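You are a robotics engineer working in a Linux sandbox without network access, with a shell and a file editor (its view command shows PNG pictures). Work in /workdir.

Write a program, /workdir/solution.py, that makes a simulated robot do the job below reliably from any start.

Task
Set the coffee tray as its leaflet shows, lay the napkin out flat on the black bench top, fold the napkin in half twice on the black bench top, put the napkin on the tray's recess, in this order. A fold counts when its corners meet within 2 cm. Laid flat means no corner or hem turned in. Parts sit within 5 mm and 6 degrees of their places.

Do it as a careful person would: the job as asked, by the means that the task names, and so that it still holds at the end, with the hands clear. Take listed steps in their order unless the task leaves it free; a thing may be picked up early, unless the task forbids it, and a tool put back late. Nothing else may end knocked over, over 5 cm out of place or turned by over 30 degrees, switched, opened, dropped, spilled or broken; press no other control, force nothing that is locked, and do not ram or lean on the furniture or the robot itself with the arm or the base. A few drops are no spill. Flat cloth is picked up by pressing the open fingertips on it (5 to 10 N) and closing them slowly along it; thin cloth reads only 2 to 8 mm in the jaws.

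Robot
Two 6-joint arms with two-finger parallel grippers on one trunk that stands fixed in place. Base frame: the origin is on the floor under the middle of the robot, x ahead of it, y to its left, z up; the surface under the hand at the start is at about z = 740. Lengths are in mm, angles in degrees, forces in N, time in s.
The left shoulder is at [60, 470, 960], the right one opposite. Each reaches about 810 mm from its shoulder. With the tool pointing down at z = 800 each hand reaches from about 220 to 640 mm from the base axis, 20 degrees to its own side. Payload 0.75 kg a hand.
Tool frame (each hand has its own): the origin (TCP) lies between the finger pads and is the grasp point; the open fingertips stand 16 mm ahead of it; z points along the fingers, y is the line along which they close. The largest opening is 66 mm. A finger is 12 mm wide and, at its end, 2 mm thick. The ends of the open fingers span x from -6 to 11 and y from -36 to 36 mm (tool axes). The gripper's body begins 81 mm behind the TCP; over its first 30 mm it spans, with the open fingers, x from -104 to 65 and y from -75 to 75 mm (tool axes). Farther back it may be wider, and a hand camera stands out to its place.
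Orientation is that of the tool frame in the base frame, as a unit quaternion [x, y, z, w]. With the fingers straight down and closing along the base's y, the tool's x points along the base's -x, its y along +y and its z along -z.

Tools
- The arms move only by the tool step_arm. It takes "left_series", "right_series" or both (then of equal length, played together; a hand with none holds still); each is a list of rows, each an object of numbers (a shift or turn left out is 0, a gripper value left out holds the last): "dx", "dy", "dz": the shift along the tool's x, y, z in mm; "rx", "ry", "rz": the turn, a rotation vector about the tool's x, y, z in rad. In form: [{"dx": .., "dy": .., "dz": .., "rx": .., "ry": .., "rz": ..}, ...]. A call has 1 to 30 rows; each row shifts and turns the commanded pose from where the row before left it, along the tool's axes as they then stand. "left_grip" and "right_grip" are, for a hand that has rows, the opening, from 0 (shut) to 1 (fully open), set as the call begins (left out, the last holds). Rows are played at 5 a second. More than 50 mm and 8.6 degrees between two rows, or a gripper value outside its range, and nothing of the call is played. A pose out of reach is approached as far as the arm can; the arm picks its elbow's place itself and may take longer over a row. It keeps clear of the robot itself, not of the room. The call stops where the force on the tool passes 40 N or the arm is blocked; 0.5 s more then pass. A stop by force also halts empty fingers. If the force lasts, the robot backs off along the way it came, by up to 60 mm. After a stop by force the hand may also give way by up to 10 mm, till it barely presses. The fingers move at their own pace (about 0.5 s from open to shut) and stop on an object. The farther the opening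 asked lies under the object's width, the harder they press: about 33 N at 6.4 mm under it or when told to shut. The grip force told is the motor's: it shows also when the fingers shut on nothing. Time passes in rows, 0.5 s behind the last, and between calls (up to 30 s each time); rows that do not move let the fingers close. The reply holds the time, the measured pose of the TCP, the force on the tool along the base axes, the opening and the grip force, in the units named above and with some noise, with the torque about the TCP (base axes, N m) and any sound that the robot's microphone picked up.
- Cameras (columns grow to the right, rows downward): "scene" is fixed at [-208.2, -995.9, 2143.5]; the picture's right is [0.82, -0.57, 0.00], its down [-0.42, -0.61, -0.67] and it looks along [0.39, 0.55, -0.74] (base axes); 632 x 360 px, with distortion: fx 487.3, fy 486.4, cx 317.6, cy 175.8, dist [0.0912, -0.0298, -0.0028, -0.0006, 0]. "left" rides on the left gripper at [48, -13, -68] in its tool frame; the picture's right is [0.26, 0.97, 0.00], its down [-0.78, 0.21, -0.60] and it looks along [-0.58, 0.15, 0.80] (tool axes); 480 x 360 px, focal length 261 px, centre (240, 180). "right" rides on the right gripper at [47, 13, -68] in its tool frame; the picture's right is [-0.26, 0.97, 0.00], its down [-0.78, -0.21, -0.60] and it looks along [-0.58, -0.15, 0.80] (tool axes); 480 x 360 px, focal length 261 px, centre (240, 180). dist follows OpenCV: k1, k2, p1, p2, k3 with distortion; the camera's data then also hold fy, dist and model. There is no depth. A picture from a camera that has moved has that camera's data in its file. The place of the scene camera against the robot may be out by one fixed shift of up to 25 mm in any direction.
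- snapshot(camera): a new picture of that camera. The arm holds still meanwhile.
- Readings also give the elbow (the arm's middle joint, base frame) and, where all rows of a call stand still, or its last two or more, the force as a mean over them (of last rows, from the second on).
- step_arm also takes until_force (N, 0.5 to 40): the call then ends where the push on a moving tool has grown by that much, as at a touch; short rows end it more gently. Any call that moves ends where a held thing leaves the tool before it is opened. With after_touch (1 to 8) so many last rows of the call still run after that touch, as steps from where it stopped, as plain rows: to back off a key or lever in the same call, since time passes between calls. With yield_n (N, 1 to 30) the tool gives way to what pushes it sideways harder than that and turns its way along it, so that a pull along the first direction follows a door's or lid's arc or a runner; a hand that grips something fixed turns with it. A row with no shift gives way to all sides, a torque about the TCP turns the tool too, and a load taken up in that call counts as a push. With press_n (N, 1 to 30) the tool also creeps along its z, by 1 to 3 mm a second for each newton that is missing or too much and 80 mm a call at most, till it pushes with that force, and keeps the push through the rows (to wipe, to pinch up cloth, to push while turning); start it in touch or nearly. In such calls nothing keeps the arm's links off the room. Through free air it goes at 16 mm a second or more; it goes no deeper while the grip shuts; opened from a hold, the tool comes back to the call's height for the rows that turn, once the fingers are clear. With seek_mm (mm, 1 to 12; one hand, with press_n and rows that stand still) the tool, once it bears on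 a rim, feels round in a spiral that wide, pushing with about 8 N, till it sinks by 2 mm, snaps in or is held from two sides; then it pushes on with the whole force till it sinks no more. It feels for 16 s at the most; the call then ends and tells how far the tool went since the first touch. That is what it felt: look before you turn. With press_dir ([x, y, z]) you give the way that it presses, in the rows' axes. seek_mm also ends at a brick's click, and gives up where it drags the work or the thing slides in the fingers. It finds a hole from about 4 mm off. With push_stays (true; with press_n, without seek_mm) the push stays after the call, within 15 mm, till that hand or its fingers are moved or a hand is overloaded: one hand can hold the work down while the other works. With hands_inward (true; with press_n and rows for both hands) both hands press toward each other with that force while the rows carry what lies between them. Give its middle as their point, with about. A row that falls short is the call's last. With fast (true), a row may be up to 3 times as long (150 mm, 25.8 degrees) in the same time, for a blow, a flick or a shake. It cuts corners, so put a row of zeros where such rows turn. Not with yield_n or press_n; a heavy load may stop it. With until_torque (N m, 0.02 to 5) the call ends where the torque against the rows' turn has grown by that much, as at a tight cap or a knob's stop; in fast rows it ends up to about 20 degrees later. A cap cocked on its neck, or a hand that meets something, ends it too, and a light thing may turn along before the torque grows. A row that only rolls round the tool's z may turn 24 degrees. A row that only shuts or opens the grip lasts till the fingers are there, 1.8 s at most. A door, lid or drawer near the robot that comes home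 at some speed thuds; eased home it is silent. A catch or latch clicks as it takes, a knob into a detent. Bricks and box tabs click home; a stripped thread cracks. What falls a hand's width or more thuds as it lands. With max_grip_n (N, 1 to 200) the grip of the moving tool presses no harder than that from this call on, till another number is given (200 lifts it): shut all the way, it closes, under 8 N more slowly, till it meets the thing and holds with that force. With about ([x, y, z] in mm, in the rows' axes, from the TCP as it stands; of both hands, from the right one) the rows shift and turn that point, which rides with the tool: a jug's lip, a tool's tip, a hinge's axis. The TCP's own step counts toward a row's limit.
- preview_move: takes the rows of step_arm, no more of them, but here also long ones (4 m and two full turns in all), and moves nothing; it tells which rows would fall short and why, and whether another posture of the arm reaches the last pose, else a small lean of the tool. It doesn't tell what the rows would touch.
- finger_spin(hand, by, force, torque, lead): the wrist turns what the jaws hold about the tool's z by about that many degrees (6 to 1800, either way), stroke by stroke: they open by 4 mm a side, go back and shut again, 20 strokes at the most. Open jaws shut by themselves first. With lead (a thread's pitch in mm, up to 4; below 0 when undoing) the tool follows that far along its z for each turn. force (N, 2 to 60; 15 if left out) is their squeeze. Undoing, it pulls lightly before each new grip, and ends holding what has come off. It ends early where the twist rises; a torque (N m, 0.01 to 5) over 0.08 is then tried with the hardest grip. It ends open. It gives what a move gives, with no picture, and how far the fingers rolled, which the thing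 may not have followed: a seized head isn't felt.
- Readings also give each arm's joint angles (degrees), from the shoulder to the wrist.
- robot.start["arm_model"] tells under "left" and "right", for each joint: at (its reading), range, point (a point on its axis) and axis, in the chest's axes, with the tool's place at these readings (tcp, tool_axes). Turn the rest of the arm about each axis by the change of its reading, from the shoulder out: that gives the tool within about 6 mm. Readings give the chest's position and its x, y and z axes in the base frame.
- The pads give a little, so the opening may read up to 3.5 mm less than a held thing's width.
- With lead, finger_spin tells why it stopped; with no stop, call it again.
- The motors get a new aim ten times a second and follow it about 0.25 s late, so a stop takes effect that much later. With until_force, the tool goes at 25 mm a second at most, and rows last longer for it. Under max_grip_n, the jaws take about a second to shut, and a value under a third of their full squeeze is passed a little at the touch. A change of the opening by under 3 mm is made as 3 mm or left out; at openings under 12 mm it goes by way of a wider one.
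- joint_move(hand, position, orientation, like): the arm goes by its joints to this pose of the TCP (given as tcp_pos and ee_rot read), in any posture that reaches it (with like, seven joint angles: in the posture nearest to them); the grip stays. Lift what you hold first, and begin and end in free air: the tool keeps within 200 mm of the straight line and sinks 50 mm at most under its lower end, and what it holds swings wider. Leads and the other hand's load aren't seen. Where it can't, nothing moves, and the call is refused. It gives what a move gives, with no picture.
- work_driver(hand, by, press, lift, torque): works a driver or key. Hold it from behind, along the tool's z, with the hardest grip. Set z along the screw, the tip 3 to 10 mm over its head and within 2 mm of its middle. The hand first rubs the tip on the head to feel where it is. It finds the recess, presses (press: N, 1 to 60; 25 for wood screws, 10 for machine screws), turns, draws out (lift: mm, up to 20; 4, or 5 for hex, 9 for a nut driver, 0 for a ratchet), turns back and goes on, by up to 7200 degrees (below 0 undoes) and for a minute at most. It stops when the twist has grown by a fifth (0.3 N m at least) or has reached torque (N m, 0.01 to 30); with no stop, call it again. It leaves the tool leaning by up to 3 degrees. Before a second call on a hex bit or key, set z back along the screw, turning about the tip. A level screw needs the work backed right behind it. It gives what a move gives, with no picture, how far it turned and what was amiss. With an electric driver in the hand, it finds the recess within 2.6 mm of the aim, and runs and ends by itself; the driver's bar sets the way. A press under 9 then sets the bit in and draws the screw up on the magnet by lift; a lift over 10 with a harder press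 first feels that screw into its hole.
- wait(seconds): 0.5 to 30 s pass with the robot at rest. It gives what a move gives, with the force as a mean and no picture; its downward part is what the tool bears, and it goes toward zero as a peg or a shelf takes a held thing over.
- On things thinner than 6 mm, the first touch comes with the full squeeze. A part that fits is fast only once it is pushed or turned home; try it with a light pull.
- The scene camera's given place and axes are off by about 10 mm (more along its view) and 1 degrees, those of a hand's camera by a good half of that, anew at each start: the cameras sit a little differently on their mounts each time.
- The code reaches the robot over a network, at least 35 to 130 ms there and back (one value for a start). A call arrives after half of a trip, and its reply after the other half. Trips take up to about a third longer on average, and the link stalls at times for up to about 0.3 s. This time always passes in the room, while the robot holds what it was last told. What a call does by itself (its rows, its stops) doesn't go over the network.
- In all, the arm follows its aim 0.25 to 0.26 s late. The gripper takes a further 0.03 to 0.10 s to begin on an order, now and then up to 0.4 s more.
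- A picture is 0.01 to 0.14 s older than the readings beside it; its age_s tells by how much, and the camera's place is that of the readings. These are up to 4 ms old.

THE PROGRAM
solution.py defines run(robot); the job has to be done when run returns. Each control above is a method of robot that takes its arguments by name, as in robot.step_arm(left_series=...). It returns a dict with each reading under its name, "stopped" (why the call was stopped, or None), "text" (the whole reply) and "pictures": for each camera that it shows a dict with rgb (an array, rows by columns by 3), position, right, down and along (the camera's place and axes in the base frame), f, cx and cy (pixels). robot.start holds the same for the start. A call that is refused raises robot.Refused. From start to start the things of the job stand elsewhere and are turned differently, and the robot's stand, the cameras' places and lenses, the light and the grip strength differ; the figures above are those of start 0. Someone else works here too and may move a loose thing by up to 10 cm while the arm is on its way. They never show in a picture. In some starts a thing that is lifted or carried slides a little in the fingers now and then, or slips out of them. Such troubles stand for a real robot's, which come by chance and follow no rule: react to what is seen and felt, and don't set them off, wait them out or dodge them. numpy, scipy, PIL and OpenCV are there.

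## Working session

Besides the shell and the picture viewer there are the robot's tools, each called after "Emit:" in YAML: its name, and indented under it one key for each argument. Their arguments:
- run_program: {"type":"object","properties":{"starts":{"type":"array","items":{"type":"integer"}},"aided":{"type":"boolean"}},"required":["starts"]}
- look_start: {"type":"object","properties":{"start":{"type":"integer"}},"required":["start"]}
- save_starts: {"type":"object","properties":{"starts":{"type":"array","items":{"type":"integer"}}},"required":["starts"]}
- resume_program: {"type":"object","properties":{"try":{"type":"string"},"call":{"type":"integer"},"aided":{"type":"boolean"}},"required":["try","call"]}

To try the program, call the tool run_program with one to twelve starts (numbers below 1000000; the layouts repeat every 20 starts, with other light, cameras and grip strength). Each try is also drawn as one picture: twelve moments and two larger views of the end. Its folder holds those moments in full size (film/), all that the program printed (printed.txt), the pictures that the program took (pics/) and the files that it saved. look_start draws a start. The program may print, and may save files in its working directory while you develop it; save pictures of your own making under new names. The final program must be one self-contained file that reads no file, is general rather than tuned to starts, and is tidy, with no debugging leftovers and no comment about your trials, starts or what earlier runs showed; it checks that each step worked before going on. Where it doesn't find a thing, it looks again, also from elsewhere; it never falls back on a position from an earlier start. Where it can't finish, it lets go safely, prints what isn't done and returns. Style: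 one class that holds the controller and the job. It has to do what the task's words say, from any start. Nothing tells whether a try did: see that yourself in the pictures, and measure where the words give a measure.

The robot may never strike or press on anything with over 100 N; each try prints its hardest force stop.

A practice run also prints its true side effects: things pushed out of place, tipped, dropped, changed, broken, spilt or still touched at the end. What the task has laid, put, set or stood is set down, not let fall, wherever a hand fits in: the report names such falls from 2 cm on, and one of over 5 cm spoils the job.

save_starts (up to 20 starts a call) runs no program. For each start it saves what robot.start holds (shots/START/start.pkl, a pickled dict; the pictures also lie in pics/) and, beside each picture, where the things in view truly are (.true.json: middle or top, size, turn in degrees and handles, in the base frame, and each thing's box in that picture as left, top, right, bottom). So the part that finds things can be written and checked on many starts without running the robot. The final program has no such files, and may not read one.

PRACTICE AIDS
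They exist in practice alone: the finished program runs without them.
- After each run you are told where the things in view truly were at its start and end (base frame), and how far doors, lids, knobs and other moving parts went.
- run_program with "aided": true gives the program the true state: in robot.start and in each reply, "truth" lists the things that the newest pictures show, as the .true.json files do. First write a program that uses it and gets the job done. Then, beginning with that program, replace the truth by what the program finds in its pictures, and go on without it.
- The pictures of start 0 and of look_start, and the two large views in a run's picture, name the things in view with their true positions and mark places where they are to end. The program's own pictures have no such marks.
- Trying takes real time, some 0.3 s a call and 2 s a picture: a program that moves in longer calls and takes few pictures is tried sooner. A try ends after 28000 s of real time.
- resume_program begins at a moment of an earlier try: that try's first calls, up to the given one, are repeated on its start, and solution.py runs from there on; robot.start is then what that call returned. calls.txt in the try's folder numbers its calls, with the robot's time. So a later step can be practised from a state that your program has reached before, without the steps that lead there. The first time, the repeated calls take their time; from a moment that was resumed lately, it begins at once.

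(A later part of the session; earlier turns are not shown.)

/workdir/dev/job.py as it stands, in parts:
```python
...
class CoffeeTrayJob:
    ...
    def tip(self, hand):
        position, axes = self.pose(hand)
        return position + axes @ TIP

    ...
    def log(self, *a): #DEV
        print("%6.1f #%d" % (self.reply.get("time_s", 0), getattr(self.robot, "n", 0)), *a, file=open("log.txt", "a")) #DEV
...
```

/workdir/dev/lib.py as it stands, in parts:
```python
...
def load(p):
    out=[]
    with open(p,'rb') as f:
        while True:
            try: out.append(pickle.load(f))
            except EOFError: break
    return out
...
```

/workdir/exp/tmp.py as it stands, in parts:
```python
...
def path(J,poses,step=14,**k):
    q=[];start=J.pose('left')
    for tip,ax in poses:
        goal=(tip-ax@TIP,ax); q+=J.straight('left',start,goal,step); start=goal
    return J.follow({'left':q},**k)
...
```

```bash
cd /workdir; grep -n "def steer" -A48 src/60_cloth.py; grep -n "def folded_outline" -A32 src/50_napkin.py; grep -n "def frame_of" -A22 src/*.py
```

```text
198:    def steer(self, hand, point, legs, gap=44):
199-        """Moves the napkin under the open fingertips, which press on it about `point`.
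200-
201-        Each leg gives where that point is to go, and how far the napkin is to have turned by then.
202-        """
203-        marks = np.array([[*place[:2], point[2], twist] for place, twist in [(point, 0.0), *legs]])
204-        rows = np.vstack([marks[:1], *[np.linspace(a, b, 3 + int(length((b - a)[:3]) / 12 + abs(b - a)[3] / 7))[1:] for a, b in zip(marks, marks[1:])]])
205-        facing = bearing(rows.mean(0)[:3] - self.shoulder(hand)) - (marks[:, 3].min() + marks[:, 3].max()) / 2
206-        for tilt, aside in itertools.product(sorted(range(-30, 45, 3), key=abs), (0, -25, 25, -50, 50)):
207-            poses = [(row[:3] - axes @ TIP, axes) for row in rows for axes in [tool_axes(facing + aside + row[3], tilt)]]
208-            if all(self.reaches(hand, *pose, 3) for pose in poses) and all(self.clearance(*pose, gap, (), True) > 6 for pose in poses[::3] + poses[-1:]):
209-                self.touch_down(hand, point, poses[0][1], gap, 5.0)
210-                self.log("steer", hand, tilt, aside, (self.tip(hand) - point).round(1), self.reply[hand + "_ft_force"]) #DEV
211-                sunk = (self.tip(hand) - point)[2] * UP
212-                path = [self.joints_for(hand, position + sunk, axes) for position, axes in poses]
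213-                self.follow({hand: [q + self.give(hand, q, -5.0 * UP) for q in path]}, rest=1)
214-                self.line_to(hand, self.pose(hand)[0] + 45 * UP)
215-                self.heading[hand] = facing + aside + marks[-1, 3]
216-                return True
217-        return False
140:    def folded_outline(self, place, size, hand="left"):
141-        """The whole outline of the folded napkin, from two close pictures or, if it lies elsewhere, from more."""
142-        self.use(hand)
143-        for distance in 190 + 0.55 * size + np.array([0, 50, 100]):
144-            outward = bearing(place - self.shoulder(hand))
145-            ways = sorted((outward - 35, outward + 35), key=lambda way: abs(wrap(way - self.heading.get(hand, 0))))
146-            views = [self.napkin_view(self.look_down(hand, place, distance, way)) for way in ways]
147-            outline = self.napkin_outline(views, 240.0, place[2])
148-            self.draw("folded", outline); self.tell("folded", self.on_bench(0, 0)) #DEV
149-            if outline and outline.sighted.mean() > 0.93 and length(outline.middle - place) < 90:
150-                return outline
151-            place = outline.middle if outline else place
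152-        self.use("left")
153-        return self.survey_napkin()
src/50_napkin.py:105:    def frame_of(outline):
src/50_napkin.py-106-        """The least rectangle around an outline.
src/50_napkin.py-107-
src/50_napkin.py-108-        It has a middle, axes (away from the robot, and to the left), sizes along these, and corners from the near right
src/50_napkin.py-109-        one anticlockwise; `tips` are the outline's outermost points toward those corners.
src/50_napkin.py-110-        """
src/50_napkin.py-111-        axes = direction(wrap(cv2.minAreaRect(outline.points[:, :2].astype(np.float32))[2], 90) + np.array([0.0, 90.0]))
src/50_napkin.py-112-        local, signs = (outline.points - outline.middle) @ axes.T, np.array([[-1, -1], [1, -1], [1, 1], [-1, 1]])
src/50_napkin.py-113-        middle, size = outline.middle + 0.5 * (local.min(0) + local.max(0)) @ axes, np.ptp(local, axis=0)
src/50_napkin.py-114-        return Record(middle=middle, axes=axes, size=size, corners=middle + 0.5 * signs * size @ axes,
src/50_napkin.py-115-                      tips=outline.points[(local @ signs.T).argmax(0)], outward=unit(signs @ axes))
src/50_napkin.py-116-
src/50_napkin.py-117-    def survey_napkin(self):
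src/50_napkin.py-118-        """The napkin's outline, seen from high above by the left hand."""
src/50_napkin.py-119-        middle, ways = (self.on_bench(215, 190), (-50, 25)) if self.gap["right"] > 20 else (self.on_bench(270, 240), (-20, 40))
src/50_napkin.py-120-        ways = sorted(ways, key=lambda way: abs(wrap(way - self.heading.get("left", 0))))
src/50_napkin.py-121-        for shift, reach_over in (([0, 0, 0], 90.0), ([-60, -90, 0], 240.0), ([30, 90, 0], 240.0)):
src/50_napkin.py-122-            views = [self.napkin_view(self.look_down("left", middle + shift, 470, way)) for way in ways]
src/50_napkin.py-123-            outline = self.napkin_outline(views, reach_over)
src/50_napkin.py-124-            if outline and outline.share > 0.7 and not outline.sighted.all():
src/50_napkin.py-125-                hidden = outline.points[~outline.sighted]
src/50_napkin.py-126-                views.append(self.napkin_view(self.look_down("left", 0.6 * hidden[len(hidden) // 2] + 0.4 * outline.middle, 430)))
src/50_napkin.py-127-                outline = self.napkin_outline(views, reach_over)
```

```bash
cd /workdir; python3 - <<'E'
import pickle,cv2,numpy as np,glob
L=pickle.load(open('runs/117_start64/log.pkl','rb'))
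print([type(x) for x in L]); 
for x in L:
    try: print(len(x), (list(x.keys())[:8] if isinstance(x,dict) else type(x[0])))
    except Exception as e: print(e)
ims=[]
for s in (62,64,69,71):
    F=sorted(glob.glob('runs/117_start%d/pics/*_right.png'%s),key=lambda f:int(f.split('/')[-1].split('_')[0]))
    print(s,[f.split('/')[-1] for f in F])
    F=([F[0]]*6+F)[-6:]
    ims.append(np.hstack([cv2.resize(cv2.imread(f),None,fx=.62,fy=.62,interpolation=cv2.INTER_AREA) for f in F]))
cv2.imwrite('/tmp/m.png',np.vstack(ims))
E
```

```text
[<class 'str'>, <class 'dict'>, <class 'dict'>]
5 <class 'str'>
0 []
24 ['stopped', 'text', 'time_s', 'left_tcp_pos', 'left_ee_rot', 'left_ft_force', 'left_ft_torque', 'left_finger_gap']
62 ['000_right.png', '008_right.png', '033_right.png', '036_right.png', '038_right.png', '041_right.png', '045_right.png', '048_right.png', '052_right.png', '056_right.png', '059_right.png', '061_right.png', '063_right.png', '066_right.png', '070_right.png', '081_right.png', '088_right.png', '090_right.png', '094_right.png', '108_right.png', '116_right.png', '123_right.png', '131_right.png', '138_right.png', '148_right.png', '150_right.png', '153_right.png', '160_right.png', '167_right.png', '169_right.png', '172_right.png', '182_right.png', '192_right.png', '194_right.png', '198_right.png', '210_right.png', '220_right.png', '223_right.png', '226_right.png', '237_right.png', '249_right.png', '252_right.png', '255_right.png', '267_right.png', '276_right.png', '278_right.png', '282_right.png', '292_right.png', '300_right.png', '302_right.png', '305_right.png', '311_right.png', '319_right.png', '321_right.png', '323_right.png', '325_right.png', '342_right.png', '344_right.png', '501_right.png', '503_right.png', '648_right.png', '650_right.png', '697_right.png',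 '699_right.png', '711_right.png', '713_right.png']
64 ['000_right.png', '008_right.png', '035_right.png', '038_right.png', '040_right.png', '043_right.png', '047_right.png', '050_right.png', '053_right.png', '057_right.png', '059_right.png', '061_right.png', '064_right.png', '066_right.png', '070_right.png', '077_right.png', '086_right.png', '089_right.png', '092_right.png', '099_right.png', '106_right.png', '109_right.png', '112_right.png', '122_right.png', '128_right.png', '131_right.png', '134_right.png', '142_right.png', '149_right.png', '151_right.png', '155_right.png', '162_right.png', '174_right.png', '176_right.png', '179_right.png', '187_right.png', '195_right.png', '197_right.png', '200_right.png', '209_right.png', '221_right.png', '223_right.png', '226_right.png', '235_right.png', '243_right.png', '245_right.png', '248_right.png', '255_right.png', '267_right.png', '270_right.png', '272_right.png', '274_right.png', '293_right.png', '295_right.png', '457_right.png', '459_right.png', '509_right.png', '512_right.png', '521_right.png', '523_right.png']
69 ['000_right.png', '008_right.png', '036_right.png', '039_right.png', '041_right.png', '044_right.png', '048_right.png', '051_right.png', '053_right.png', '057_right.png', '060_right.png', '062_right.png', '064_right.png', '067_right.png', '071_right.png', '080_right.png', '094_right.png', '097_right.png', '131_right.png', '139_right.png', '150_right.png', '152_right.png', '155_right.png', '163_right.png', '172_right.png', '174_right.png', '178_right.png', '188_right.png', '195_right.png', '197_right.png', '201_right.png', '211_right.png', '218_right.png', '220_right.png', '224_right.png', '231_right.png', '244_right.png', '247_right.png', '250_right.png', '256_right.png', '264_right.png', '266_right.png', '269_right.png',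 '277_right.png', '283_right.png', '285_right.png', '289_right.png', '295_right.png', '304_right.png', '306_right.png', '308_right.png', '310_right.png', '337_right.png', '339_right.png', '411_right.png', '413_right.png', '551_right.png', '553_right.png', '586_right.png', '588_right.png', '599_right.png', '601_right.png', '611_right.png', '613_right.png']
71 ['000_right.png', '008_right.png', '036_right.png', '039_right.png', '041_right.png', '044_right.png', '046_right.png', '049_right.png', '053_right.png', '057_right.png', '060_right.png', '062_right.png', '064_right.png', '067_right.png', '071_right.png', '080_right.png', '088_right.png', '091_right.png', '095_right.png', '103_right.png', '113_right.png', '122_right.png', '131_right.png', '133_right.png', '136_right.png', '143_right.png', '151_right.png', '153_right.png', '157_right.png', '164_right.png', '171_right.png', '173_right.png', '177_right.png', '183_right.png', '196_right.png', '199_right.png', '202_right.png', '214_right.png', '226_right.png', '228_right.png', '231_right.png', '240_right.png', '250_right.png', '252_right.png', '255_right.png', '265_right.png', '272_right.png', '274_right.png', '278_right.png', '286_right.png', '294_right.png', '296_right.png', '298_right.png', '300_right.png', '317_right.png', '319_right.png', '442_right.png', '444_right.png', '492_right.png', '494_right.png', '502_right.png', '504_right.png', '516_right.png', '518_right.png']
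```

View /tmp/m.png

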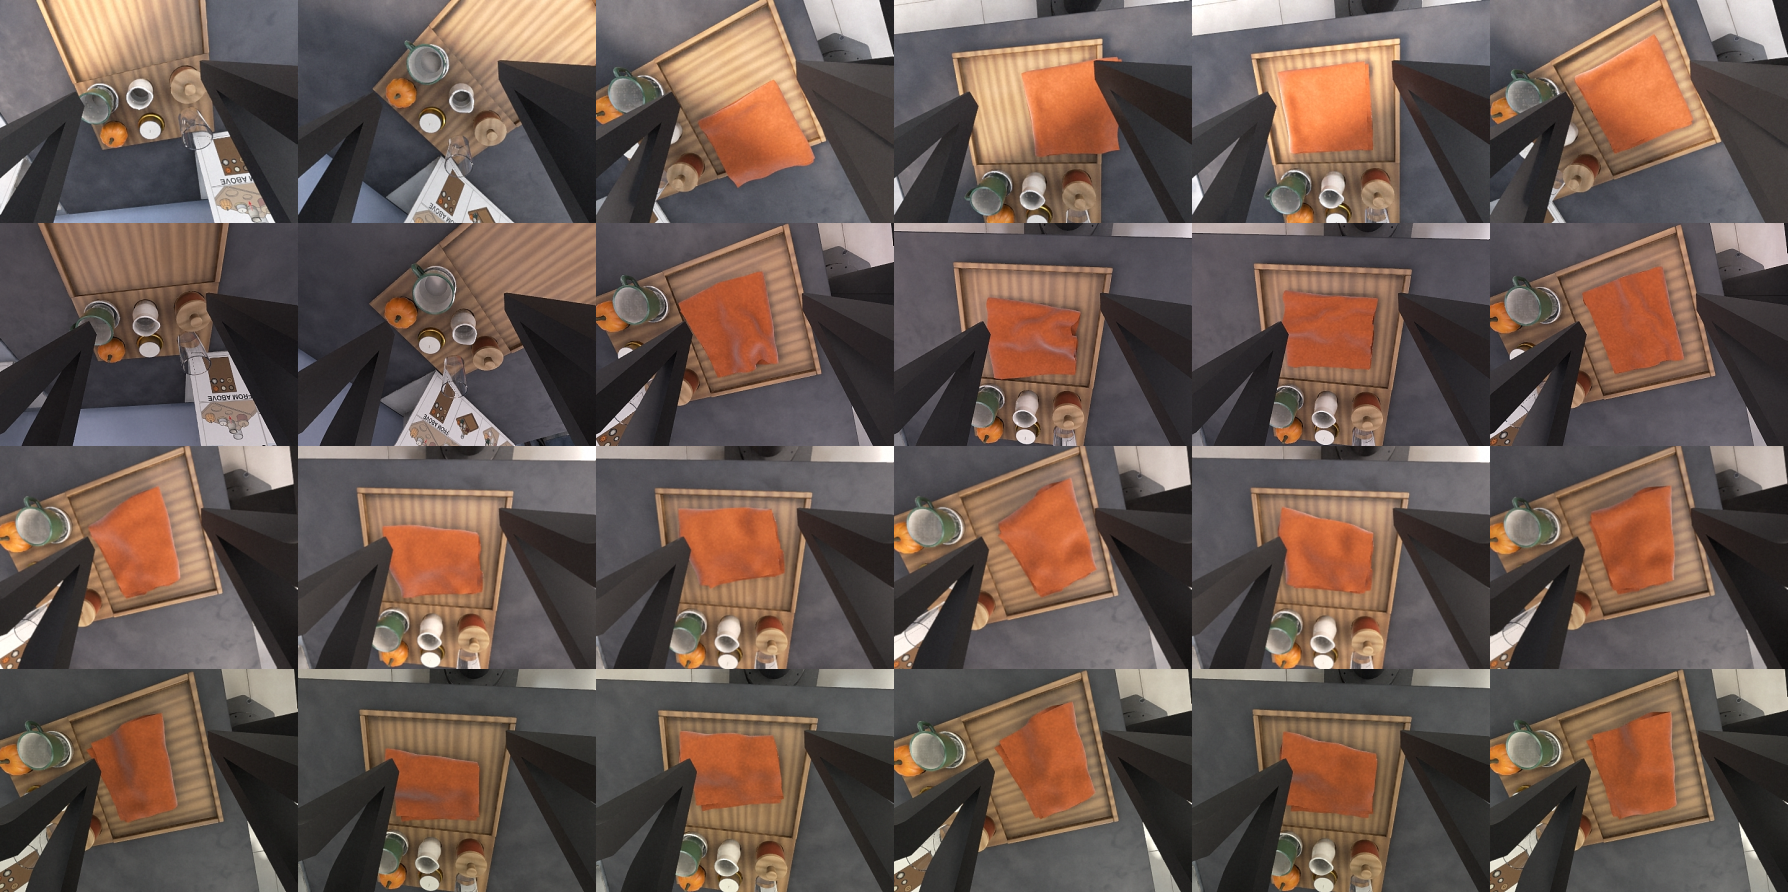

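```bash
cd /workdir; for f in $(grep -l " over [0-9]" runs/*/log.txt); do echo "$f: $(grep -E ' over [0-9]' -A14 $f | grep -E ' over [0-9]|TRUTH folded|OFF \[' | head -3 | cut -d' ' -f3- | cut -c1-130 | tr '\n' '|')"; done
```

```text
runs/108_start2/log.txt: #43 over 2.4 [ 131. -161.]|#56 TRUTH folded [[169, -144, 10], [197, -170, 20], [176, -181, 9], [170, -147, 9]] 0.24 778.0|
runs/109_start2/log.txt: #43 over 125.0 2.2 [129. -52.]|#53 TRUTH folded [[167, -40, 18], [199, -39, 24], [164, -53, 9], [163, -39, 9]] 0.25 773.0|#57 TRUTH folded [[167, -40, 18], [199, -39, 24], [164, -53, 9], [163, -39, 9]] 0.25 773.0|
runs/110_start2/log.txt: #60 over 40.0 2.7 [ 147. -136.]|#71 TRUTH folded [[194, -6, 23], [189, -6, 29], [203, -1, 25], [192, 0, 28]] 0.26 770.0|#71 OFF [ 3. 43.] -3|
runs/112_start0/log.txt: #323 over 0.0 2.7 [ 150. -175.]|#334 TRUTH folded [[194, -33, 11], [198, -36, 10], [196, -33, 10], [186, -34, 15]] 0.23 773.0|#334 OFF [5. 4.] -3|
runs/112_start10/log.txt: #219 over 35.0 2.9 [ 148. -141.]|#230 TRUTH folded [[119, -6, 19], [188, -6, 29], [200, -6, 17], [139, -2, 21]] 0.24 772.0|#230 OFF [ 3. 40.] -5|
runs/112_start3/log.txt: #203 over 40.0 2.9 [ 146. -139.]|#213 TRUTH folded [[194, -4, 32], [176, -9, 28], [196, 0, 23], [177, -1, 36]] 0.26 776.0|#213 OFF [ 2. 48.] -6|
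runs/112_start4/log.txt: #178 over 0.0 2.8 [ 146. -172.]|#189 TRUTH folded [[204, -39, 15], [198, -40, 14], [200, -34, 9], [186, -55, 28]] 0.26 770.0|#189 OFF [0. 7.] -2|
runs/112_start6/log.txt: #176 over 0.0 2.9 [ 144. -174.]|#187 TRUTH folded [[202, -40, 10], [187, -25, 9], [193, -36, 13], [191, -34, 10]] 0.27 770.0|#187 OFF [-4.  6.] -3|
runs/112_start7/log.txt: #331 over 30.0 2.9 [ 146. -144.]|#341 TRUTH folded [[183, -15, 35], [185, -18, 30], [202, -11, 24], [190, -3, 27]] 0.26 775.0|#341 OFF [ 2. 38.] -5|
runs/113_start2/log.txt: #87 over 65.0 2.9 [ 176. -110.]|
runs/114_start1/log.txt: #392 over 0.0 3.1 [ 176. -175.]|#402 TRUTH folded [[207, -29, 11], [206, -27, 9], [204, -35, 16], [207, -29, 12]] 0.24 780.0|#402 OFF [19.  7.] -3|
runs/114_start15/log.txt: #423 over 0.0 3.1 [ 175. -174.]|#432 TRUTH folded [[194, -42, 9], [190, -44, 22], [196, -39, 11], [189, -37, 9]] 0.2 784.0|#432 OFF [-6. -2.] 8|
runs/117_start60/log.txt: over 0.0 2.7 [ 183. -176.]|TRUTH folded [[199, -36, 24], [201, -37, 23], [205, -31, 11], [202, -32, 9]] 0.22 779.0|OFF [14.  9.] 1|
runs/117_start61/log.txt: over 0.0 2.8 [ 171. -173.]|TRUTH folded [[202, -50, 24], [201, -43, 16], [202, -41, 14], [203, -55, 14]] 0.15 787.0|OFF [14. -3.] -1|
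runs/117_start62/log.txt: over 65.0 2.8 [ 176. -110.]|TRUTH folded [[201, 30, 5], [195, 26, 1], [200, 27, 19], [201, 30, 6]] 0.26 767.0|OFF [ 3. 78.] -3|
runs/117_start64/log.txt: #450 over 0.0 3.1 [ 177. -175.]|#460 TRUTH folded [[207, -36, 9], [206, -43, 10], [207, -37, 14], [204, -38, 14]] 0.23 779.0|#460 OFF [20.  5.] -2|
runs/117_start66/log.txt: over 0.0 2.9 [ 177. -174.]|TRUTH folded [[200, -38, 9], [196, -50, 15], [186, -38, 9], [191, -33, 13]] 0.18 781.0|OFF [13. -3.] -7|
runs/117_start68/log.txt: #447 over 0.0 2.6 [ 179. -175.]|#458 TRUTH folded [[200, -39, 9], [196, -37, 10], [204, -35, 10], [194, -40, 17]] 0.2 780.0|#458 OFF [16. -3.] -10|
runs/117_start69/log.txt: over 0.0 2.6 [ 178. -173.]|TRUTH folded [[191, -30, 9], [191, -40, 15], [192, -34, 10], [196, -45, 11]] 0.21 782.0|OFF [10.  4.] -7|
runs/117_start71/log.txt: #433 over 0.0 2.9 [ 173. -175.]|#444 TRUTH folded [[194, -30, 9], [188, -32, 18], [201, -35, 9], [187, -34, 10]] 0.21 777.0|#444 OFF [13. -1.] -6|
```

```bash
cd /workdir; cat src/80_dev.py | head -70; cat exp/solo1.py | head -60; ls runs/117_start62/ck_out*; sed -n 1,60p dev/dry.py
```

```text
    def log(self, *a): #DEV
        print("%6.1f #%d" % (self.reply.get("time_s", 0), getattr(self.robot, "n", 0)), *a, file=open("log.txt", "a")) #DEV
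    def peek(self, tag, camera="scene"): #DEV
        r = self.robot.snapshot(camera=camera) #DEV
        cv2.imwrite("peek_%03d_%s.png" % (self.robot.n, tag), np.asarray(r["pictures"][camera]["rgb"])[..., ::-1]) #DEV
        for t in r.get("truth") or []: #DEV
            if t["name"] == "napkin": self.log("TRUTH", tag, np.array(t["own_corners"]).astype(int).tolist(), t["lies_open"], t["top_z"]) #DEV
    def mark(self, tag, **extra): #DEV
        save(self, self.robot, tag, **extra) #DEV
    def draw(self, tag, outline, corners=(), marks=()): #DEV
        im, grid = self.picture #DEV
        im = np.where(im[..., 1:2] > 0, self.mosaic[..., ::-1] * 1.3, 0).clip(0, 255).astype(np.uint8).copy() #DEV
        px = lambda p: tuple(int(round(v)) for v in (self.to_tray(p) - self.to_tray(grid[0, 0]))[1::-1]) #DEV
        for p, s in zip(outline.points[::3], outline.sighted[::3]) if outline else (): cv2.circle(im, px(p), 0, (0, 255, 0) if s else (255, 0, 255)) #DEV
        for k in corners: #DEV
            cv2.line(im, px(k.tip), px(k.tip + 22 * k.inward), (255, 255, 0)) #DEV
            cv2.putText(im, "%d %d/%d" % (k.angle, *k.runs), px(k.tip), 0, 0.45, (255, 255, 255)) #DEV
        for p in marks: cv2.circle(im, px(p), 3, (255, 0, 0), -1) #DEV
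        cv2.imwrite("map_%03d_%s.png" % (self.robot.n, tag), im) #DEV
    def truth(self, name="napkin"): #DEV
        return next((t for t in self.reply.get("truth") or [] if name in t["name"]), None) #DEV
    def tell(self, tag, origin=(0, 0, 0)): #DEV
        t = self.truth() #DEV
        if t: self.log("TRUTH", tag, (np.array(t["own_corners"]) - origin).astype(int).tolist(), t["lies_open"], t["top_z"]) #DEV
    def true_part(self, name): #DEV
        LONG = dict(glass='small water glass', dish='brass candle dish', pumpkin='mini pumpkin', pot='red sugar pot', jug='little cream jug', saucer='little saucer', cup='green coffee cup', lid='wooden sugar lid', candle='night light candle') #DEV
        t, tray = self.truth(LONG[name]), self.truth("oak coffee tray") #DEV
        if tray: self.true_tray = tray #DEV
        if not t or not hasattr(self, "true_tray"): return None #DEV
        yaw = t["yaw"] + {"jug": 180, "pumpkin": 90}.get(name, 0) #DEV
        c = np.array([*t["centre"][:2], t["foot_top_z"][0]]) - (8.5 * direction(yaw) if name == "cup" else 0) #DEV
        ty = wrap(self.true_tray["yaw"], 90) #DEV
        return self.on_tray(self.to_tray(c, [*self.true_tray["centre"][:2], ty])), yaw - ty + self.estimate[36], t["tilt"] #DEV
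    def miss_of(self, part): #DEV
        t = self.true_part(part.name) #DEV
        return t and "%s y%s t%d" % ((t[0] - part.foot).round(1), "" if part.yaw is None else round(wrap(t[1] - part.yaw, PARTS[part.name].period)), t[2]) #DEV
    def check_parts(self): #DEV
        for n, p in self.parts.items(): #DEV
            t = self.true_part(n) #DEV
            if t and (length(t[0] - p.foot) > 4.5 or t[2] > 3): self.log("!! OFF", n, self.miss_of(p)) #DEV
    def corner_gaps(self): #DEV
        t = self.truth() #DEV
        if t: C = np.array(t["own_corners"]); return sorted(round(length(C[k] - C[k - 1])) for k in range(4)) + [round(length(C[k] - C[k + 2])) for k in (0, 1)] #DEV
    def draw_air(self, view, grid, rows, columns): #DEV
        im = self.from_above(view, view.rgb, grid)[..., ::-1].clip(0, 255).astype(np.uint8).copy(); m = np.zeros(im.shape[:2], np.uint8); m[rows, columns] = 1 #DEV
        cv2.drawContours(im, cv2.findContours(m, cv2.RETR_EXTERNAL, cv2.CHAIN_APPROX_NONE)[0], -1, (0, 255, 0)); cv2.imwrite("air_%03d_low.png" % self.robot.n, im) #DEV
class Rec:
    """wraps robot and records calls"""
    def __init__(s, robot):
        s.r=robot; s.Refused=robot.Refused; s.start=robot.start; s.f=open('log.pkl','wb'); s.n=0
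        pickle.dump(('start',{},robot.start),s.f); s.f.flush()
    def __getattr__(s,name):
        fn=getattr(s.r,name)
        def call(**kw):
            rep=fn(**kw); s.n+=1
            pickle.dump((name,kw,{k:v for k,v in rep.items()}),s.f); s.f.flush()
            return rep
        return call
    def note(s,tag,**kw):
        pickle.dump(('note',dict(tag=tag,**kw),{}),s.f); s.f.flush()
def save(J,robot,tag,**extra):
    st={k:v for k,v in J.__dict__.items() if k not in('robot','reply','picture','mosaic','skins')}
    pickle.dump((st,extra),open(f'ck_{tag}.pkl','wb')); robot.note('ck',est=J.estimate,cov=J.covariance,mount=J.mount); J.log('CHECKPOINT',tag,'call',robot.n)

CUT=2150
def cut(name):
    fn=getattr(CoffeeTrayJob,name)
    def wrapped(J,*a):
        J.check_parts()
        if J.reply['time_s']>CUT: raise J.Trouble('cut')
        return fn(J,*a)
    setattr(CoffeeTrayJob,name,wrapped)
for name in('lift_napkin','comb_corner','fold_twice'): cut(name)
def run(robot):
    J=CoffeeTrayJob(Rec(robot))
    try: J.work()
    except Exception: J.log('CRASH',__import__('traceback').format_exc()[-900:])
    J.log('RESULT',len(J.done),J.napkin_steps,J.corner_gaps())
runs/117_start62/ck_out620.pkl
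"""dry.py RUN CALL : runs solution.py against a crude stand-in (ideal arms, napkin drawn as a still quad) to catch coding errors"""
import sys,os,runpy,numpy as np,cv2,time; sys.path.insert(0,'/workdir/dev')
from lib import load,Rot
import job
L=load(f'/workdir/runs/{sys.argv[1]}/log.pkl'); N=int(sys.argv[2])
calls=[r for n,k,r in L if n!='note']; first=int(sys.argv[3]) if len(sys.argv)>3 else 0
calls=calls[:N-first+1]
class Dry:
    class Refused(Exception): pass
    def __init__(s):
        s.state=dict(next(r for r in calls[::-1] if 'left_tcp_pos' in r)); s.state.pop('pictures',None); s.start={**calls[0],**s.state}
        s.truth=next((r['truth'] for r in calls[::-1] if any(t['name']=='napkin' for t in r.get('truth') or [])),[])
        s.mount=job.CoffeeTrayJob(type('F',(),{'start':load('/workdir/runs/035_start2/log.pkl')[0][2]})).mount; s.n=0; s.rows=0
    def rep(s,**k): s.n+=1; return {**s.state,'stopped':None,'truth':s.truth,**k}
    def pose(s,h): return np.array(s.state[h+'_tcp_pos'],float),Rot.from_quat(s.state[h+'_ee_rot']).as_matrix()
    def step_arm(s,**kw):
        for h in ('left','right'):
            p,R=s.pose(h)
            for r in kw.get(h+'_series',[]):
                d=np.array([r.get(k,0) for k in('dx','dy','dz')]); w=[r.get(k,0) for k in('rx','ry','rz')]
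                assert np.linalg.norm(d)<50.01*(3 if kw.get('fast') else 1) and np.isfinite(d).all(); p=p+R@d; R=R@Rot.from_rotvec(w).as_matrix(); s.rows+=1
            s.state[h+'_tcp_pos']=p; s.state[h+'_ee_rot']=Rot.from_matrix(R).as_quat(); s.state[h+'_ft_force']=[0,0,float(np.clip(748-(p+16*R[:,2])[2],0,20))*3]; s.state.pop(h+'_mean force',None)
            if h+'_grip' in kw: s.state[h+'_finger_gap']=max(2,66*kw[h+'_grip'])
        return s.rep()
    def joint_move(s,hand,position,orientation,like=None): s.state[hand+'_tcp_pos']=position; s.state[hand+'_ee_rot']=orientation; return s.rep()
    def wait(s,**k): return s.rep()
    def snapshot(s,camera):
        h='left' if camera=='scene' else camera
        p,R=s.pose(h); e=p+R@s.mount[h][0]; A=R@s.mount[h][1]; im=np.full((360,480,3),70,np.uint8)
        for t in s.truth:
            if t['name']=='napkin':
                c=np.array(t['own_corners'],float); c=c.mean(0)+1.05*(c-c.mean(0)) if t['lies_open']>0.6 else np.array(t['centre'])+np.array([[-74,-74,0],[74,-74,0],[74,74,0],[-74,74,0]])*[1,2 if t['lies_open']>.35 else 1,1]; c[:,2]=741; l=(c-e)@A; l[:,2]=np.maximum(l[:,2],5); cv2.fillPoly(im,[(l[:,:2]/l[:,2:]*261+[240,180]).astype(np.int32)],(220,110,50))
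        s.n+=1; return dict(stopped=None,truth=s.truth,pictures={camera:dict(rgb=im,position=e,right=A[:,0],down=A[:,1],along=A[:,2],f=261,cx=240,cy=180)})
os.makedirs('/tmp/dry',exist_ok=True); os.chdir('/tmp/dry'); os.system('rm -f /tmp/dry/*'); r=Dry(); t=time.time()
runpy.run_path('/workdir/solution.py')['run'](r); print('dry ok: calls',r.n,'rows',r.rows,'cpu',round(time.time()-t))
```

```bash
cd /workdir; python3 - <<'E'
import sys; sys.path.insert(0,'dev')
from lib import load,Rot
import numpy as np
for s,a,b in ((62,629,640),(64,448,456),(61,701,709)):
    L=[e for e in load('runs/117_start%d/log.pkl'%s) if e[0]!='note']
    print(s)
    for i in range(a,b):
        n,k,r=L[i]
        if 'left_ee_rot' not in r: continue
        R=Rot.from_quat(r['left_ee_rot']).as_matrix(); tip=np.array(r['left_tcp_pos'])+16*R[:,2]
        t=next((t for t in r.get('truth') or [] if t['name']=='napkin'),None)
        print(i,n,len(k.get('left_series',[])),tip.round(),'lean %.0f'%np.degrees(np.arctan2(-R[1,2],-R[2,2])),r['left_finger_gap'],t and (np.round(t['size']).tolist(),np.round(t['centre']).tolist(),t['lies_open'],t['top_z']))
E
```

```text
62Traceback (most recent call last):
  File "<stdin>", line 12, in <module>
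KeyError: 'size'
```

```bash
cd /workdir; python3 - <<'E'
import sys; sys.path.insert(0,'dev')
from lib import load,Rot
import numpy as np
for s,a,b in ((62,629,640),(64,448,456),(61,701,709)):
    L=[e for e in load('runs/117_start%d/log.pkl'%s) if e[0]!='note']
    print(s)
    for i in range(a,b):
        n,k,r=L[i]
        if 'left_ee_rot' not in r: continue
        R=Rot.from_quat(r['left_ee_rot']).as_matrix(); tip=np.array(r['left_tcp_pos'])+16*R[:,2]
        t=next((t for t in r.get('truth') or [] if t['name']=='napkin'),None)
        if i==a: print(t)
        print(i,n,len(k.get('left_series',[])),tip.round(),'lean %.0f'%np.degrees(np.arctan2(-R[1,2],-R[2,2])),r['left_finger_gap'],t and [np.round(t[q],2).tolist() for q in t if q not in('name','own_corners','box','boxes') and not isinstance(t[q],(str,dict))])
E
```

```text
62
{'name': 'napkin', 'centre': [353.0, 294.0, 745.0], 'corners': [[284.0, 361.0, 749.0], [293.0, 213.0, 758.0], [427.0, 212.0, 746.0], [428.0, 360.0, 749.0]], 'top_z': 768.0, 'own_corners': [[429.0, 357.0, 748.0], [420.0, 356.0, 745.0], [427.0, 352.0, 753.0], [428.0, 360.0, 749.0]], 'lies_open': 0.26}
629 step_arm 1 [420. 340. 753.] lean 80 2.8 [[353.0, 294.0, 745.0], [[284.0, 361.0, 749.0], [293.0, 213.0, 758.0], [427.0, 212.0, 746.0], [428.0, 360.0, 749.0]], 768.0, 0.26]
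630 step_arm 30 [ 436. -106.  915.] lean 41 2.8 [[410.0, -123.0, 851.0], [[352.0, -145.0, 768.0], [410.0, -178.0, 816.0], [458.0, -99.0, 926.0], [419.0, -45.0, 857.0]], 929.0, 0.12]
631 step_arm 7 [ 436. -162.  905.] lean 59 2.8 [[410.0, -183.0, 840.0], [[354.0, -222.0, 763.0], [403.0, -247.0, 800.0], [457.0, -148.0, 909.0], [410.0, -103.0, 835.0]], 913.0, 0.12]
632 step_arm 17 [437. -58. 776.] lean 41 2.8 [[395.0, -109.0, 757.0], [[315.0, -46.0, 763.0], [332.0, -193.0, 752.0], [478.0, -168.0, 749.0], [458.0, -45.0, 788.0]], 788.0, 0.24]
633 step_arm 3 [434. -56. 775.] lean 46 2.8 [[393.0, -107.0, 756.0], [[312.0, -46.0, 763.0], [331.0, -193.0, 752.0], [476.0, -166.0, 749.0], [454.0, -41.0, 785.0]], 785.0, 0.25]
634 step_arm 4 [435. -55. 775.] lean 46 2.8 [[393.0, -106.0, 756.0], [[312.0, -44.0, 763.0], [331.0, -191.0, 753.0], [476.0, -165.0, 749.0], [455.0, -38.0, 785.0]], 785.0, 0.25]
635 step_arm 4 [442. -49. 775.] lean 46 2.8 [[396.0, -99.0, 757.0], [[319.0, -31.0, 762.0], [327.0, -180.0, 754.0], [474.0, -164.0, 749.0], [462.0, -33.0, 784.0]], 784.0, 0.25]
636 step_arm 4 [441. -50. 775.] lean 46 2.8 [[396.0, -99.0, 756.0], [[319.0, -32.0, 762.0], [327.0, -180.0, 753.0], [474.0, -165.0, 749.0], [461.0, -33.0, 784.0]], 784.0, 0.25]
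637 step_arm 4 [438. -51. 775.] lean 46 2.8 [[395.0, -100.0, 756.0], [[318.0, -32.0, 762.0], [326.0, -181.0, 750.0], [473.0, -165.0, 749.0], [458.0, -35.0, 784.0]], 784.0, 0.25]
638 step_arm 1 [436. -52. 773.] lean 46 23.8 [[395.0, -99.0, 755.0], [[318.0, -33.0, 761.0], [326.0, -181.0, 750.0], [473.0, -166.0, 749.0], [458.0, -26.0, 775.0]], 776.0, 0.26]
639 step_arm 5 [434. -16. 807.] lean 46 23.8 [[395.0, -99.0, 753.0], [[317.0, -33.0, 760.0], [326.0, -181.0, 751.0], [473.0, -165.0, 749.0], [459.0, -27.0, 746.0]], 767.0, 0.26]
64
{'name': 'napkin', 'centre': [362.0, 390.0, 743.0], 'corners': [[288.0, 462.0, 737.0], [285.0, 314.0, 748.0], [426.0, 309.0, 741.0], [434.0, 457.0, 752.0]], 'top_z': 752.0, 'own_corners': [[434.0, 455.0, 738.0], [433.0, 448.0, 743.0], [434.0, 457.0, 752.0], [431.0, 458.0, 752.0]], 'lies_open': 0.26}
448 step_arm 1 [412. 445. 742.] lean 77 3.1 [[362.0, 390.0, 743.0], [[288.0, 462.0, 737.0], [285.0, 314.0, 748.0], [426.0, 309.0, 741.0], [434.0, 457.0, 752.0]], 752.0, 0.26]
449 step_arm 30 [427. -19. 926.] lean 24 3.1 [[406.0, -19.0, 857.0], [[354.0, -25.0, 769.0], [394.0, -75.0, 802.0], [460.0, -42.0, 813.0], [411.0, 57.0, 878.0]], 941.0, 0.1]
450 step_arm 10 [ 435. -131.  910.] lean 45 3.1 [[413.0, -139.0, 838.0], [[360.0, -164.0, 754.0], [407.0, -203.0, 793.0], [464.0, -155.0, 798.0], [410.0, -59.0, 846.0]], 919.0, 0.11]
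451 step_arm 18 [439. -26. 780.] lean 42 3.1 [[407.0, -72.0, 760.0], [[339.0, -143.0, 749.0], [476.0, -137.0, 758.0], [460.0, -8.0, 779.0], [369.0, -1.0, 753.0]], 792.0, 0.2]
452 step_arm 4 [442. -18. 770.] lean 46 3.1 [[406.0, -66.0, 757.0], [[337.0, -139.0, 749.0], [474.0, -134.0, 758.0], [463.0, -2.0, 771.0], [360.0, 5.0, 750.0]], 782.0, 0.21]
453 step_arm 4 [438. -16. 767.] lean 46 3.1 [[404.0, -65.0, 756.0], [[356.0, 5.0, 749.0], [337.0, -139.0, 749.0], [473.0, -132.0, 758.0], [455.0, 5.0, 762.0]], 782.0, 0.21]
454 step_arm 1 [437. -15. 765.] lean 46 24.1 [[407.0, -65.0, 756.0], [[355.0, 6.0, 750.0], [337.0, -139.0, 749.0], [477.0, -133.0, 759.0], [461.0, 9.0, 755.0]], 780.0, 0.22]
455 step_arm 5 [439.  19. 799.] lean 46 24.1 [[407.0, -64.0, 755.0], [[354.0, 6.0, 749.0], [337.0, -139.0, 749.0], [477.0, -134.0, 759.0], [462.0, 10.0, 749.0]], 779.0, 0.23]
61
{'name': 'napkin', 'centre': [365.0, 396.0, 745.0], 'corners': [[296.0, 462.0, 738.0], [302.0, 318.0, 759.0], [434.0, 323.0, 769.0], [441.0, 458.0, 750.0]], 'top_z': 769.0, 'own_corners': [[436.0, 456.0, 750.0], [437.0, 459.0, 750.0], [441.0, 458.0, 750.0], [441.0, 443.0, 744.0]], 'lies_open': 0.24}
701 step_arm 1 [403. 438. 736.] lean 74 3.1 [[365.0, 396.0, 745.0], [[296.0, 462.0, 738.0], [302.0, 318.0, 759.0], [434.0, 323.0, 769.0], [441.0, 458.0, 750.0]], 769.0, 0.24]
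702 step_arm 30 [425. -18. 908.] lean 21 3.1 [[409.0, -13.0, 843.0], [[357.0, 8.0, 764.0], [379.0, -51.0, 797.0], [449.0, -73.0, 808.0], [451.0, 44.0, 856.0]], 928.0, 0.11]
703 step_arm 10 [ 426. -132.  891.] lean 39 2.8 [[410.0, -130.0, 825.0], [[341.0, -135.0, 748.0], [388.0, -179.0, 774.0], [458.0, -177.0, 791.0], [442.0, -61.0, 829.0]], 908.0, 0.11]
704 step_arm 17 [425. -30. 770.] lean 39 3.1 [[412.0, -76.0, 761.0], [[401.0, -8.0, 778.0], [343.0, -132.0, 749.0], [463.0, -138.0, 761.0], [458.0, -16.0, 787.0]], 791.0, 0.15]
705 step_arm 4 [424. -22. 760.] lean 43 3.1 [[412.0, -72.0, 760.0], [[401.0, 0.0, 768.0], [349.0, -133.0, 750.0], [460.0, -135.0, 761.0], [457.0, -6.0, 777.0]], 795.0, 0.14]
706 step_arm 4 [424. -22. 759.] lean 43 3.4 [[412.0, -71.0, 760.0], [[401.0, 0.0, 767.0], [348.0, -133.0, 750.0], [459.0, -134.0, 761.0], [457.0, -6.0, 775.0]], 796.0, 0.14]
707 step_arm 1 [424. -23. 760.] lean 44 24.2 [[412.0, -77.0, 760.0], [[402.0, -2.0, 768.0], [344.0, -135.0, 750.0], [461.0, -144.0, 757.0], [456.0, 1.0, 759.0]], 787.0, 0.15]
708 step_arm 6 [425.  12. 792.] lean 43 24.2 [[412.0, -76.0, 759.0], [[401.0, -3.0, 765.0], [344.0, -135.0, 750.0], [461.0, -144.0, 757.0], [455.0, 1.0, 754.0]], 787.0, 0.15]
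```

```bash
cd /workdir; python3 - <<'E'
import sys,re; sys.path.insert(0,'dev')
from lib import load,Rot
import numpy as np
from scipy.spatial.distance import pdist
for run in ('110_start2','112_start3','112_start7','112_start10','113_start2','117_start62','112_start0','112_start4','112_start6','114_start1','114_start15','117_start60','117_start64'):
    L=[e for e in load('runs/%s/log.pkl'%run) if e[0]!='note']
    a=int(re.search(r'#(\d+) over ',open('runs/%s/log.txt'%run).read())[1])
    out=[];last=None
    for i in range(a-3,min(len(L),a+45)):
        t=next((t for t in L[i][2].get('truth') or [] if t['name']=='napkin'),None)
        if t:
            v=(round(pdist(np.array(t['own_corners'])).max()),t['lies_open'],int(t['top_z']))
            if v!=last: out.append('%d:%d/%.2f/%d'%(i-a,*v)); last=v
    print(run,' '.join(out[:22]))
E
```

```text
110_start2 -3:16/0.25/758 -2:18/0.25/758 -1:18/0.12/929 0:19/0.13/905 1:19/0.13/906 2:22/0.24/789 3:34/0.25/791 4:37/0.25/792 5:16/0.25/775 6:15/0.26/770 17:16/0.26/769 18:15/0.27/764
112_start3 -3:28/0.27/757 -2:30/0.27/758 -1:33/0.12/939 0:30/0.12/914 1:37/0.24/792 2:29/0.25/786 3:33/0.25/789 4:24/0.25/779 5:23/0.26/776 14:24/0.26/776 15:25/0.26/775 17:24/0.26/765
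112_start7 -3:25/0.26/764 -2:26/0.26/764 -1:25/0.12/936 0:22/0.12/917 1:25/0.24/789 2:25/0.25/784 3:24/0.25/786 4:25/0.26/781 5:22/0.26/775 16:23/0.26/775 18:28/0.27/771
112_start10 -3:22/0.25/766 -2:26/0.25/765 -1:21/0.10/932 0:21/0.11/914 1:80/0.23/794 2:79/0.23/786 3:79/0.23/787 4:80/0.23/788 5:79/0.24/774 6:81/0.24/772 14:79/0.24/771 15:77/0.23/768 16:77/0.23/770 17:75/0.23/773 18:73/0.23/775 19:69/0.23/780 20:72/0.24/769
113_start2 -3:13/0.26/767 -2:14/0.26/767 -1:14/0.12/920 0:14/0.11/908 1:13/0.21/790 2:14/0.21/786 3:13/0.21/787 4:14/0.21/787 5:13/0.21/787 7:13/0.22/783 8:14/0.22/782
117_start62 -3:211/0.22/808
112_start0 -3:14/0.25/754 -2:17/0.25/754 -1:21/0.10/934 0:22/0.11/911 1:29/0.21/787 2:20/0.22/779 3:21/0.22/776 4:22/0.22/775 5:12/0.23/774 6:13/0.23/773
112_start4 -3:26/0.26/764 -2:29/0.26/764 -1:33/0.09/935 0:34/0.10/914 1:39/0.24/783 2:37/0.25/773 3:36/0.25/773 4:37/0.24/773 5:32/0.25/770 6:32/0.26/770
112_start6 -3:24/0.26/758 -2:26/0.26/758 -1:26/0.10/938 0:23/0.11/914 1:24/0.25/787 2:29/0.25/778 3:30/0.25/777 4:29/0.25/776 5:23/0.27/770 6:21/0.27/770
114_start1 -3:8/0.26/773 -2:13/0.26/773 -1:11/0.10/940 0:12/0.10/920 1:20/0.21/788 2:28/0.23/780 3:30/0.22/780 4:11/0.23/780 5:11/0.24/780 13:10/0.24/778 14:11/0.24/774 16:22/0.24/779 17:17/0.25/773
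114_start15 -3:225/0.22/808
117_start60 -3:200/0.21/803
117_start64 -3:265/0.26/796
```

```bash
cd /workdir; for d in runs/117_start*; do echo "== $d"; grep -E "SHAPE|LAYERS" $d/log.txt | sed -E 's/^ *([0-9]+)\.[0-9] #[0-9]+ /\1 /' | cut -c1-120; done | grep -v "^$" | head -90
```

```text
== runs/117_start60
1349 SHAPE [151. 312.] [14. 15.  7.  7.] fill 0.947 turn -1 true [13, 20, 290, 293, 303, 280]
1591 SHAPE [151. 304.] [ 6.  5. 13.  3.] fill 0.962 turn -2 true [2, 2, 296, 296, 298, 294]
1647 SHAPE [155. 150.] [ 4.  7.  5. 10.] fill 0.969 turn -1 true [2, 7, 20, 25, 25, 20]
1683 LAYERS 2.70 3.10 true [2, 3, 12, 13, 14, 12]
1734 SHAPE [147. 141.] [ 5.  3.  9. 43.] fill 0.837 turn 5 true [2, 4, 15, 17, 17, 15]
== runs/117_start61
1232 SHAPE [149. 306.] [ 3.  3. 10.  4.] fill 0.944 turn 0 true [22, 24, 282, 293, 294, 281]
1292 SHAPE [152. 148.] [8. 4. 5. 6.] fill 0.950 turn -2 true [4, 10, 19, 20, 12, 21]
1345 LAYERS 3.10 3.10 true [3, 4, 15, 16, 5, 18]
1452 SHAPE [116. 155.] [20. 11.  7. 64.] fill 0.659 turn 1 true [2, 12, 12, 14, 13, 13]
1910 SHAPE [144. 310.] [18. 22.  5. 14.] fill 0.913 turn 1 true [29, 42, 274, 283, 306, 253]
1973 SHAPE [159. 154.] [26. 12.  4.  4.] fill 0.877 turn -4 true [12, 34, 34, 36, 30, 26]
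== runs/117_start62
1040 SHAPE [153. 305.] [4. 5. 8. 7.] fill 0.948 turn -1 true [12, 14, 290, 296, 301, 285]
1117 SHAPE [155. 150.] [4. 6. 5. 8.] fill 0.951 turn -3 true [3, 9, 14, 14, 12, 9]
1168 LAYERS 2.80 2.80 true [3, 9, 10, 11, 7, 10]
1219 SHAPE [147. 145.] [16.  2.  4.  5.] fill 0.629 turn 1 true [2, 5, 10, 13, 12, 7]
== runs/117_start63
858 SHAPE [149. 296.] [ 3.  5.  9. 19.] fill 0.916 turn 2 true [10, 174, 188, 287, 191, 284]
926 SHAPE [152. 214.] [ 4. 10. 57. 42.] fill 0.816 turn -7 true [5, 10, 192, 192, 194, 13]
2207 SHAPE [159. 308.] [15.  4. 15. 11.] fill 0.910 turn -5 true [18, 34, 284, 288, 270, 302]
2274 SHAPE [156. 153.] [11. 12.  4.  3.] fill 0.921 turn -3 true [11, 16, 33, 37, 11, 28]
2312 LAYERS short 1.50 true [11, 17, 33, 37, 12, 29]
== runs/117_start64
723 SHAPE [150. 298.] [4. 4. 6. 4.] fill 0.971 turn 0 true [2, 8, 293, 293, 294, 292]
788 SHAPE [154. 154.] [8. 7. 4. 4.] fill 0.957 turn 0 true [2, 7, 8, 10, 5, 12]
846 LAYERS 2.70 3.10 true [3, 9, 13, 15, 14, 14]
891 SHAPE [133. 150.] [6. 5. 9. 8.] fill 0.913 turn 1 true [1, 6, 6, 6, 5, 6]
== runs/117_start65
780 SHAPE [149. 309.] [4. 9. 7. 9.] fill 0.924 turn 4 true [15, 16, 291, 291, 305, 277]
839 SHAPE [154. 153.] [ 8.  6.  5. 19.] fill 0.912 turn -4 true [17, 18, 18, 21, 6, 13]
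872 LAYERS short 2.20 true [16, 18, 21, 22, 2, 10]
1125 SHAPE [158. 306.] [11. 14. 10.  2.] fill 0.911 turn -2 true [15, 27, 290, 293, 285, 299]
1189 SHAPE [157. 151.] [ 6. 11.  5.  6.] fill 0.926 turn -2 true [14, 16, 16, 31, 18, 28]
1240 LAYERS short 2.20 true [13, 13, 16, 33, 20, 24]
1877 SHAPE [149. 308.] [11. 17.  2.  6.] fill 0.957 turn 0 true [12, 20, 291, 292, 301, 283]
1937 SHAPE [156. 150.] [ 9.  5.  3. 16.] fill 0.944 turn -1 true [10, 10, 20, 22, 27, 5]
1985 LAYERS short 2.27 true [11, 13, 16, 19, 28, 6]
== runs/117_start66
910 SHAPE [151. 303.] [ 3. 12.  3.  3.] fill 0.963 turn -2 true [8, 12, 286, 286, 288, 284]
991 SHAPE [156. 152.] [3. 9. 3. 4.] fill 0.938 turn -2 true [9, 9, 10, 19, 16, 12]
1052 LAYERS 2.90 2.90 true [9, 9, 10, 10, 13, 13]
1113 SHAPE [128. 155.] [21.  8.  7. 53.] fill 0.706 turn 6 true [8, 11, 14, 17, 14, 18]
1711 SHAPE [152. 303.] [3. 4. 3. 2.] fill 0.970 turn 0 true [5, 27, 280, 293, 293, 280]
1777 SHAPE [158. 157.] [10.  2.  4. 12.] fill 0.900 turn -7 true [3, 9, 30, 32, 10, 32]
1814 LAYERS 2.50 3.00 true [5, 7, 21, 29, 8, 24]
1847 SHAPE [140. 154.] [13.  9.  9. 47.] fill 0.789 turn 5 true [2, 8, 27, 29, 9, 28]
== runs/117_start67
933 SHAPE [149. 309.] [ 5. 13.  5.  3.] fill 0.954 turn -1 true [11, 26, 293, 294, 304, 283]
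994 SHAPE [152. 151.] [9. 6. 4. 9.] fill 0.925 turn -7 true [11, 15, 26, 27, 22, 10]
1043 LAYERS short 2.00 true [8, 16, 25, 25, 21, 9]
1259 SHAPE [162. 307.] [14. 15.  6. 17.] fill 0.895 turn 2 true [22, 33, 290, 292, 302, 282]
1324 SHAPE [166. 147.] [10.  2.  4. 14.] fill 0.917 turn -1 true [12, 17, 20, 30, 34, 10]
1768 SHAPE [150. 307.] [12. 12.  4.  6.] fill 0.943 turn -1 true [14, 31, 290, 291, 302, 280]
1833 SHAPE [154. 149.] [12.  7.  1. 19.] fill 0.905 turn 0 true [7, 8, 29, 35, 35, 10]
1883 LAYERS short 2.30 true [9, 12, 27, 32, 39, 7]
== runs/117_start68
712 SHAPE [150. 304.] [ 6. 10.  2.  2.] fill 0.965 turn 0 true [7, 7, 293, 293, 299, 287]
775 SHAPE [157. 149.] [6. 5. 3. 3.] fill 0.941 turn -2 true [6, 10, 11, 12, 9, 10]
830 LAYERS 2.60 2.90 true [9, 12, 12, 14, 15, 5]
924 SHAPE [124. 148.] [ 8.  4.  6. 20.] fill 0.883 turn 1 true [2, 4, 30, 31, 4, 32]
2128 SHAPE [153. 312.] [13. 23. 12.  9.] fill 0.921 turn 1 true [23, 50, 269, 291, 307, 255]
2192 SHAPE [157. 164.] [14. 20. 10. 20.] fill 0.881 turn -9 true [23, 35, 35, 50, 42, 39]
== runs/117_start69
912 SHAPE [151. 298.] [10.  6.  6.  3.] fill 0.953 turn -1 true [9, 20, 290, 292, 290, 292]
971 SHAPE [153. 148.] [9. 6. 4. 4.] fill 0.956 turn -2 true [10, 17, 18, 18, 8, 17]
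1008 LAYERS 2.60 2.90 true [5, 11, 16, 17, 7, 14]
1072 SHAPE [133. 154.] [ 8. 14.  9. 32.] fill 0.823 turn -1 true [8, 9, 14, 19, 10, 9]
== runs/117_start70
954 SHAPE [149. 309.] [ 2.  9. 28. 17.] fill 0.922 turn -2 true [10, 48, 268, 297, 306, 259]
== runs/117_start71
732 SHAPE [149. 303.] [ 8. 18.  5.  8.] fill 0.938 turn -1 true [9, 10, 293, 294, 301, 285]
791 SHAPE [159. 152.] [10. 17.  4.  5.] fill 0.909 turn -2 true [10, 13, 16, 18, 3, 13]
846 LAYERS 2.60 2.90 true [11, 13, 17, 18, 11, 10]
909 SHAPE [134. 152.] [ 6. 11.  7. 26.] fill 0.851 turn 0 true [7, 8, 17, 17, 13, 3]
```

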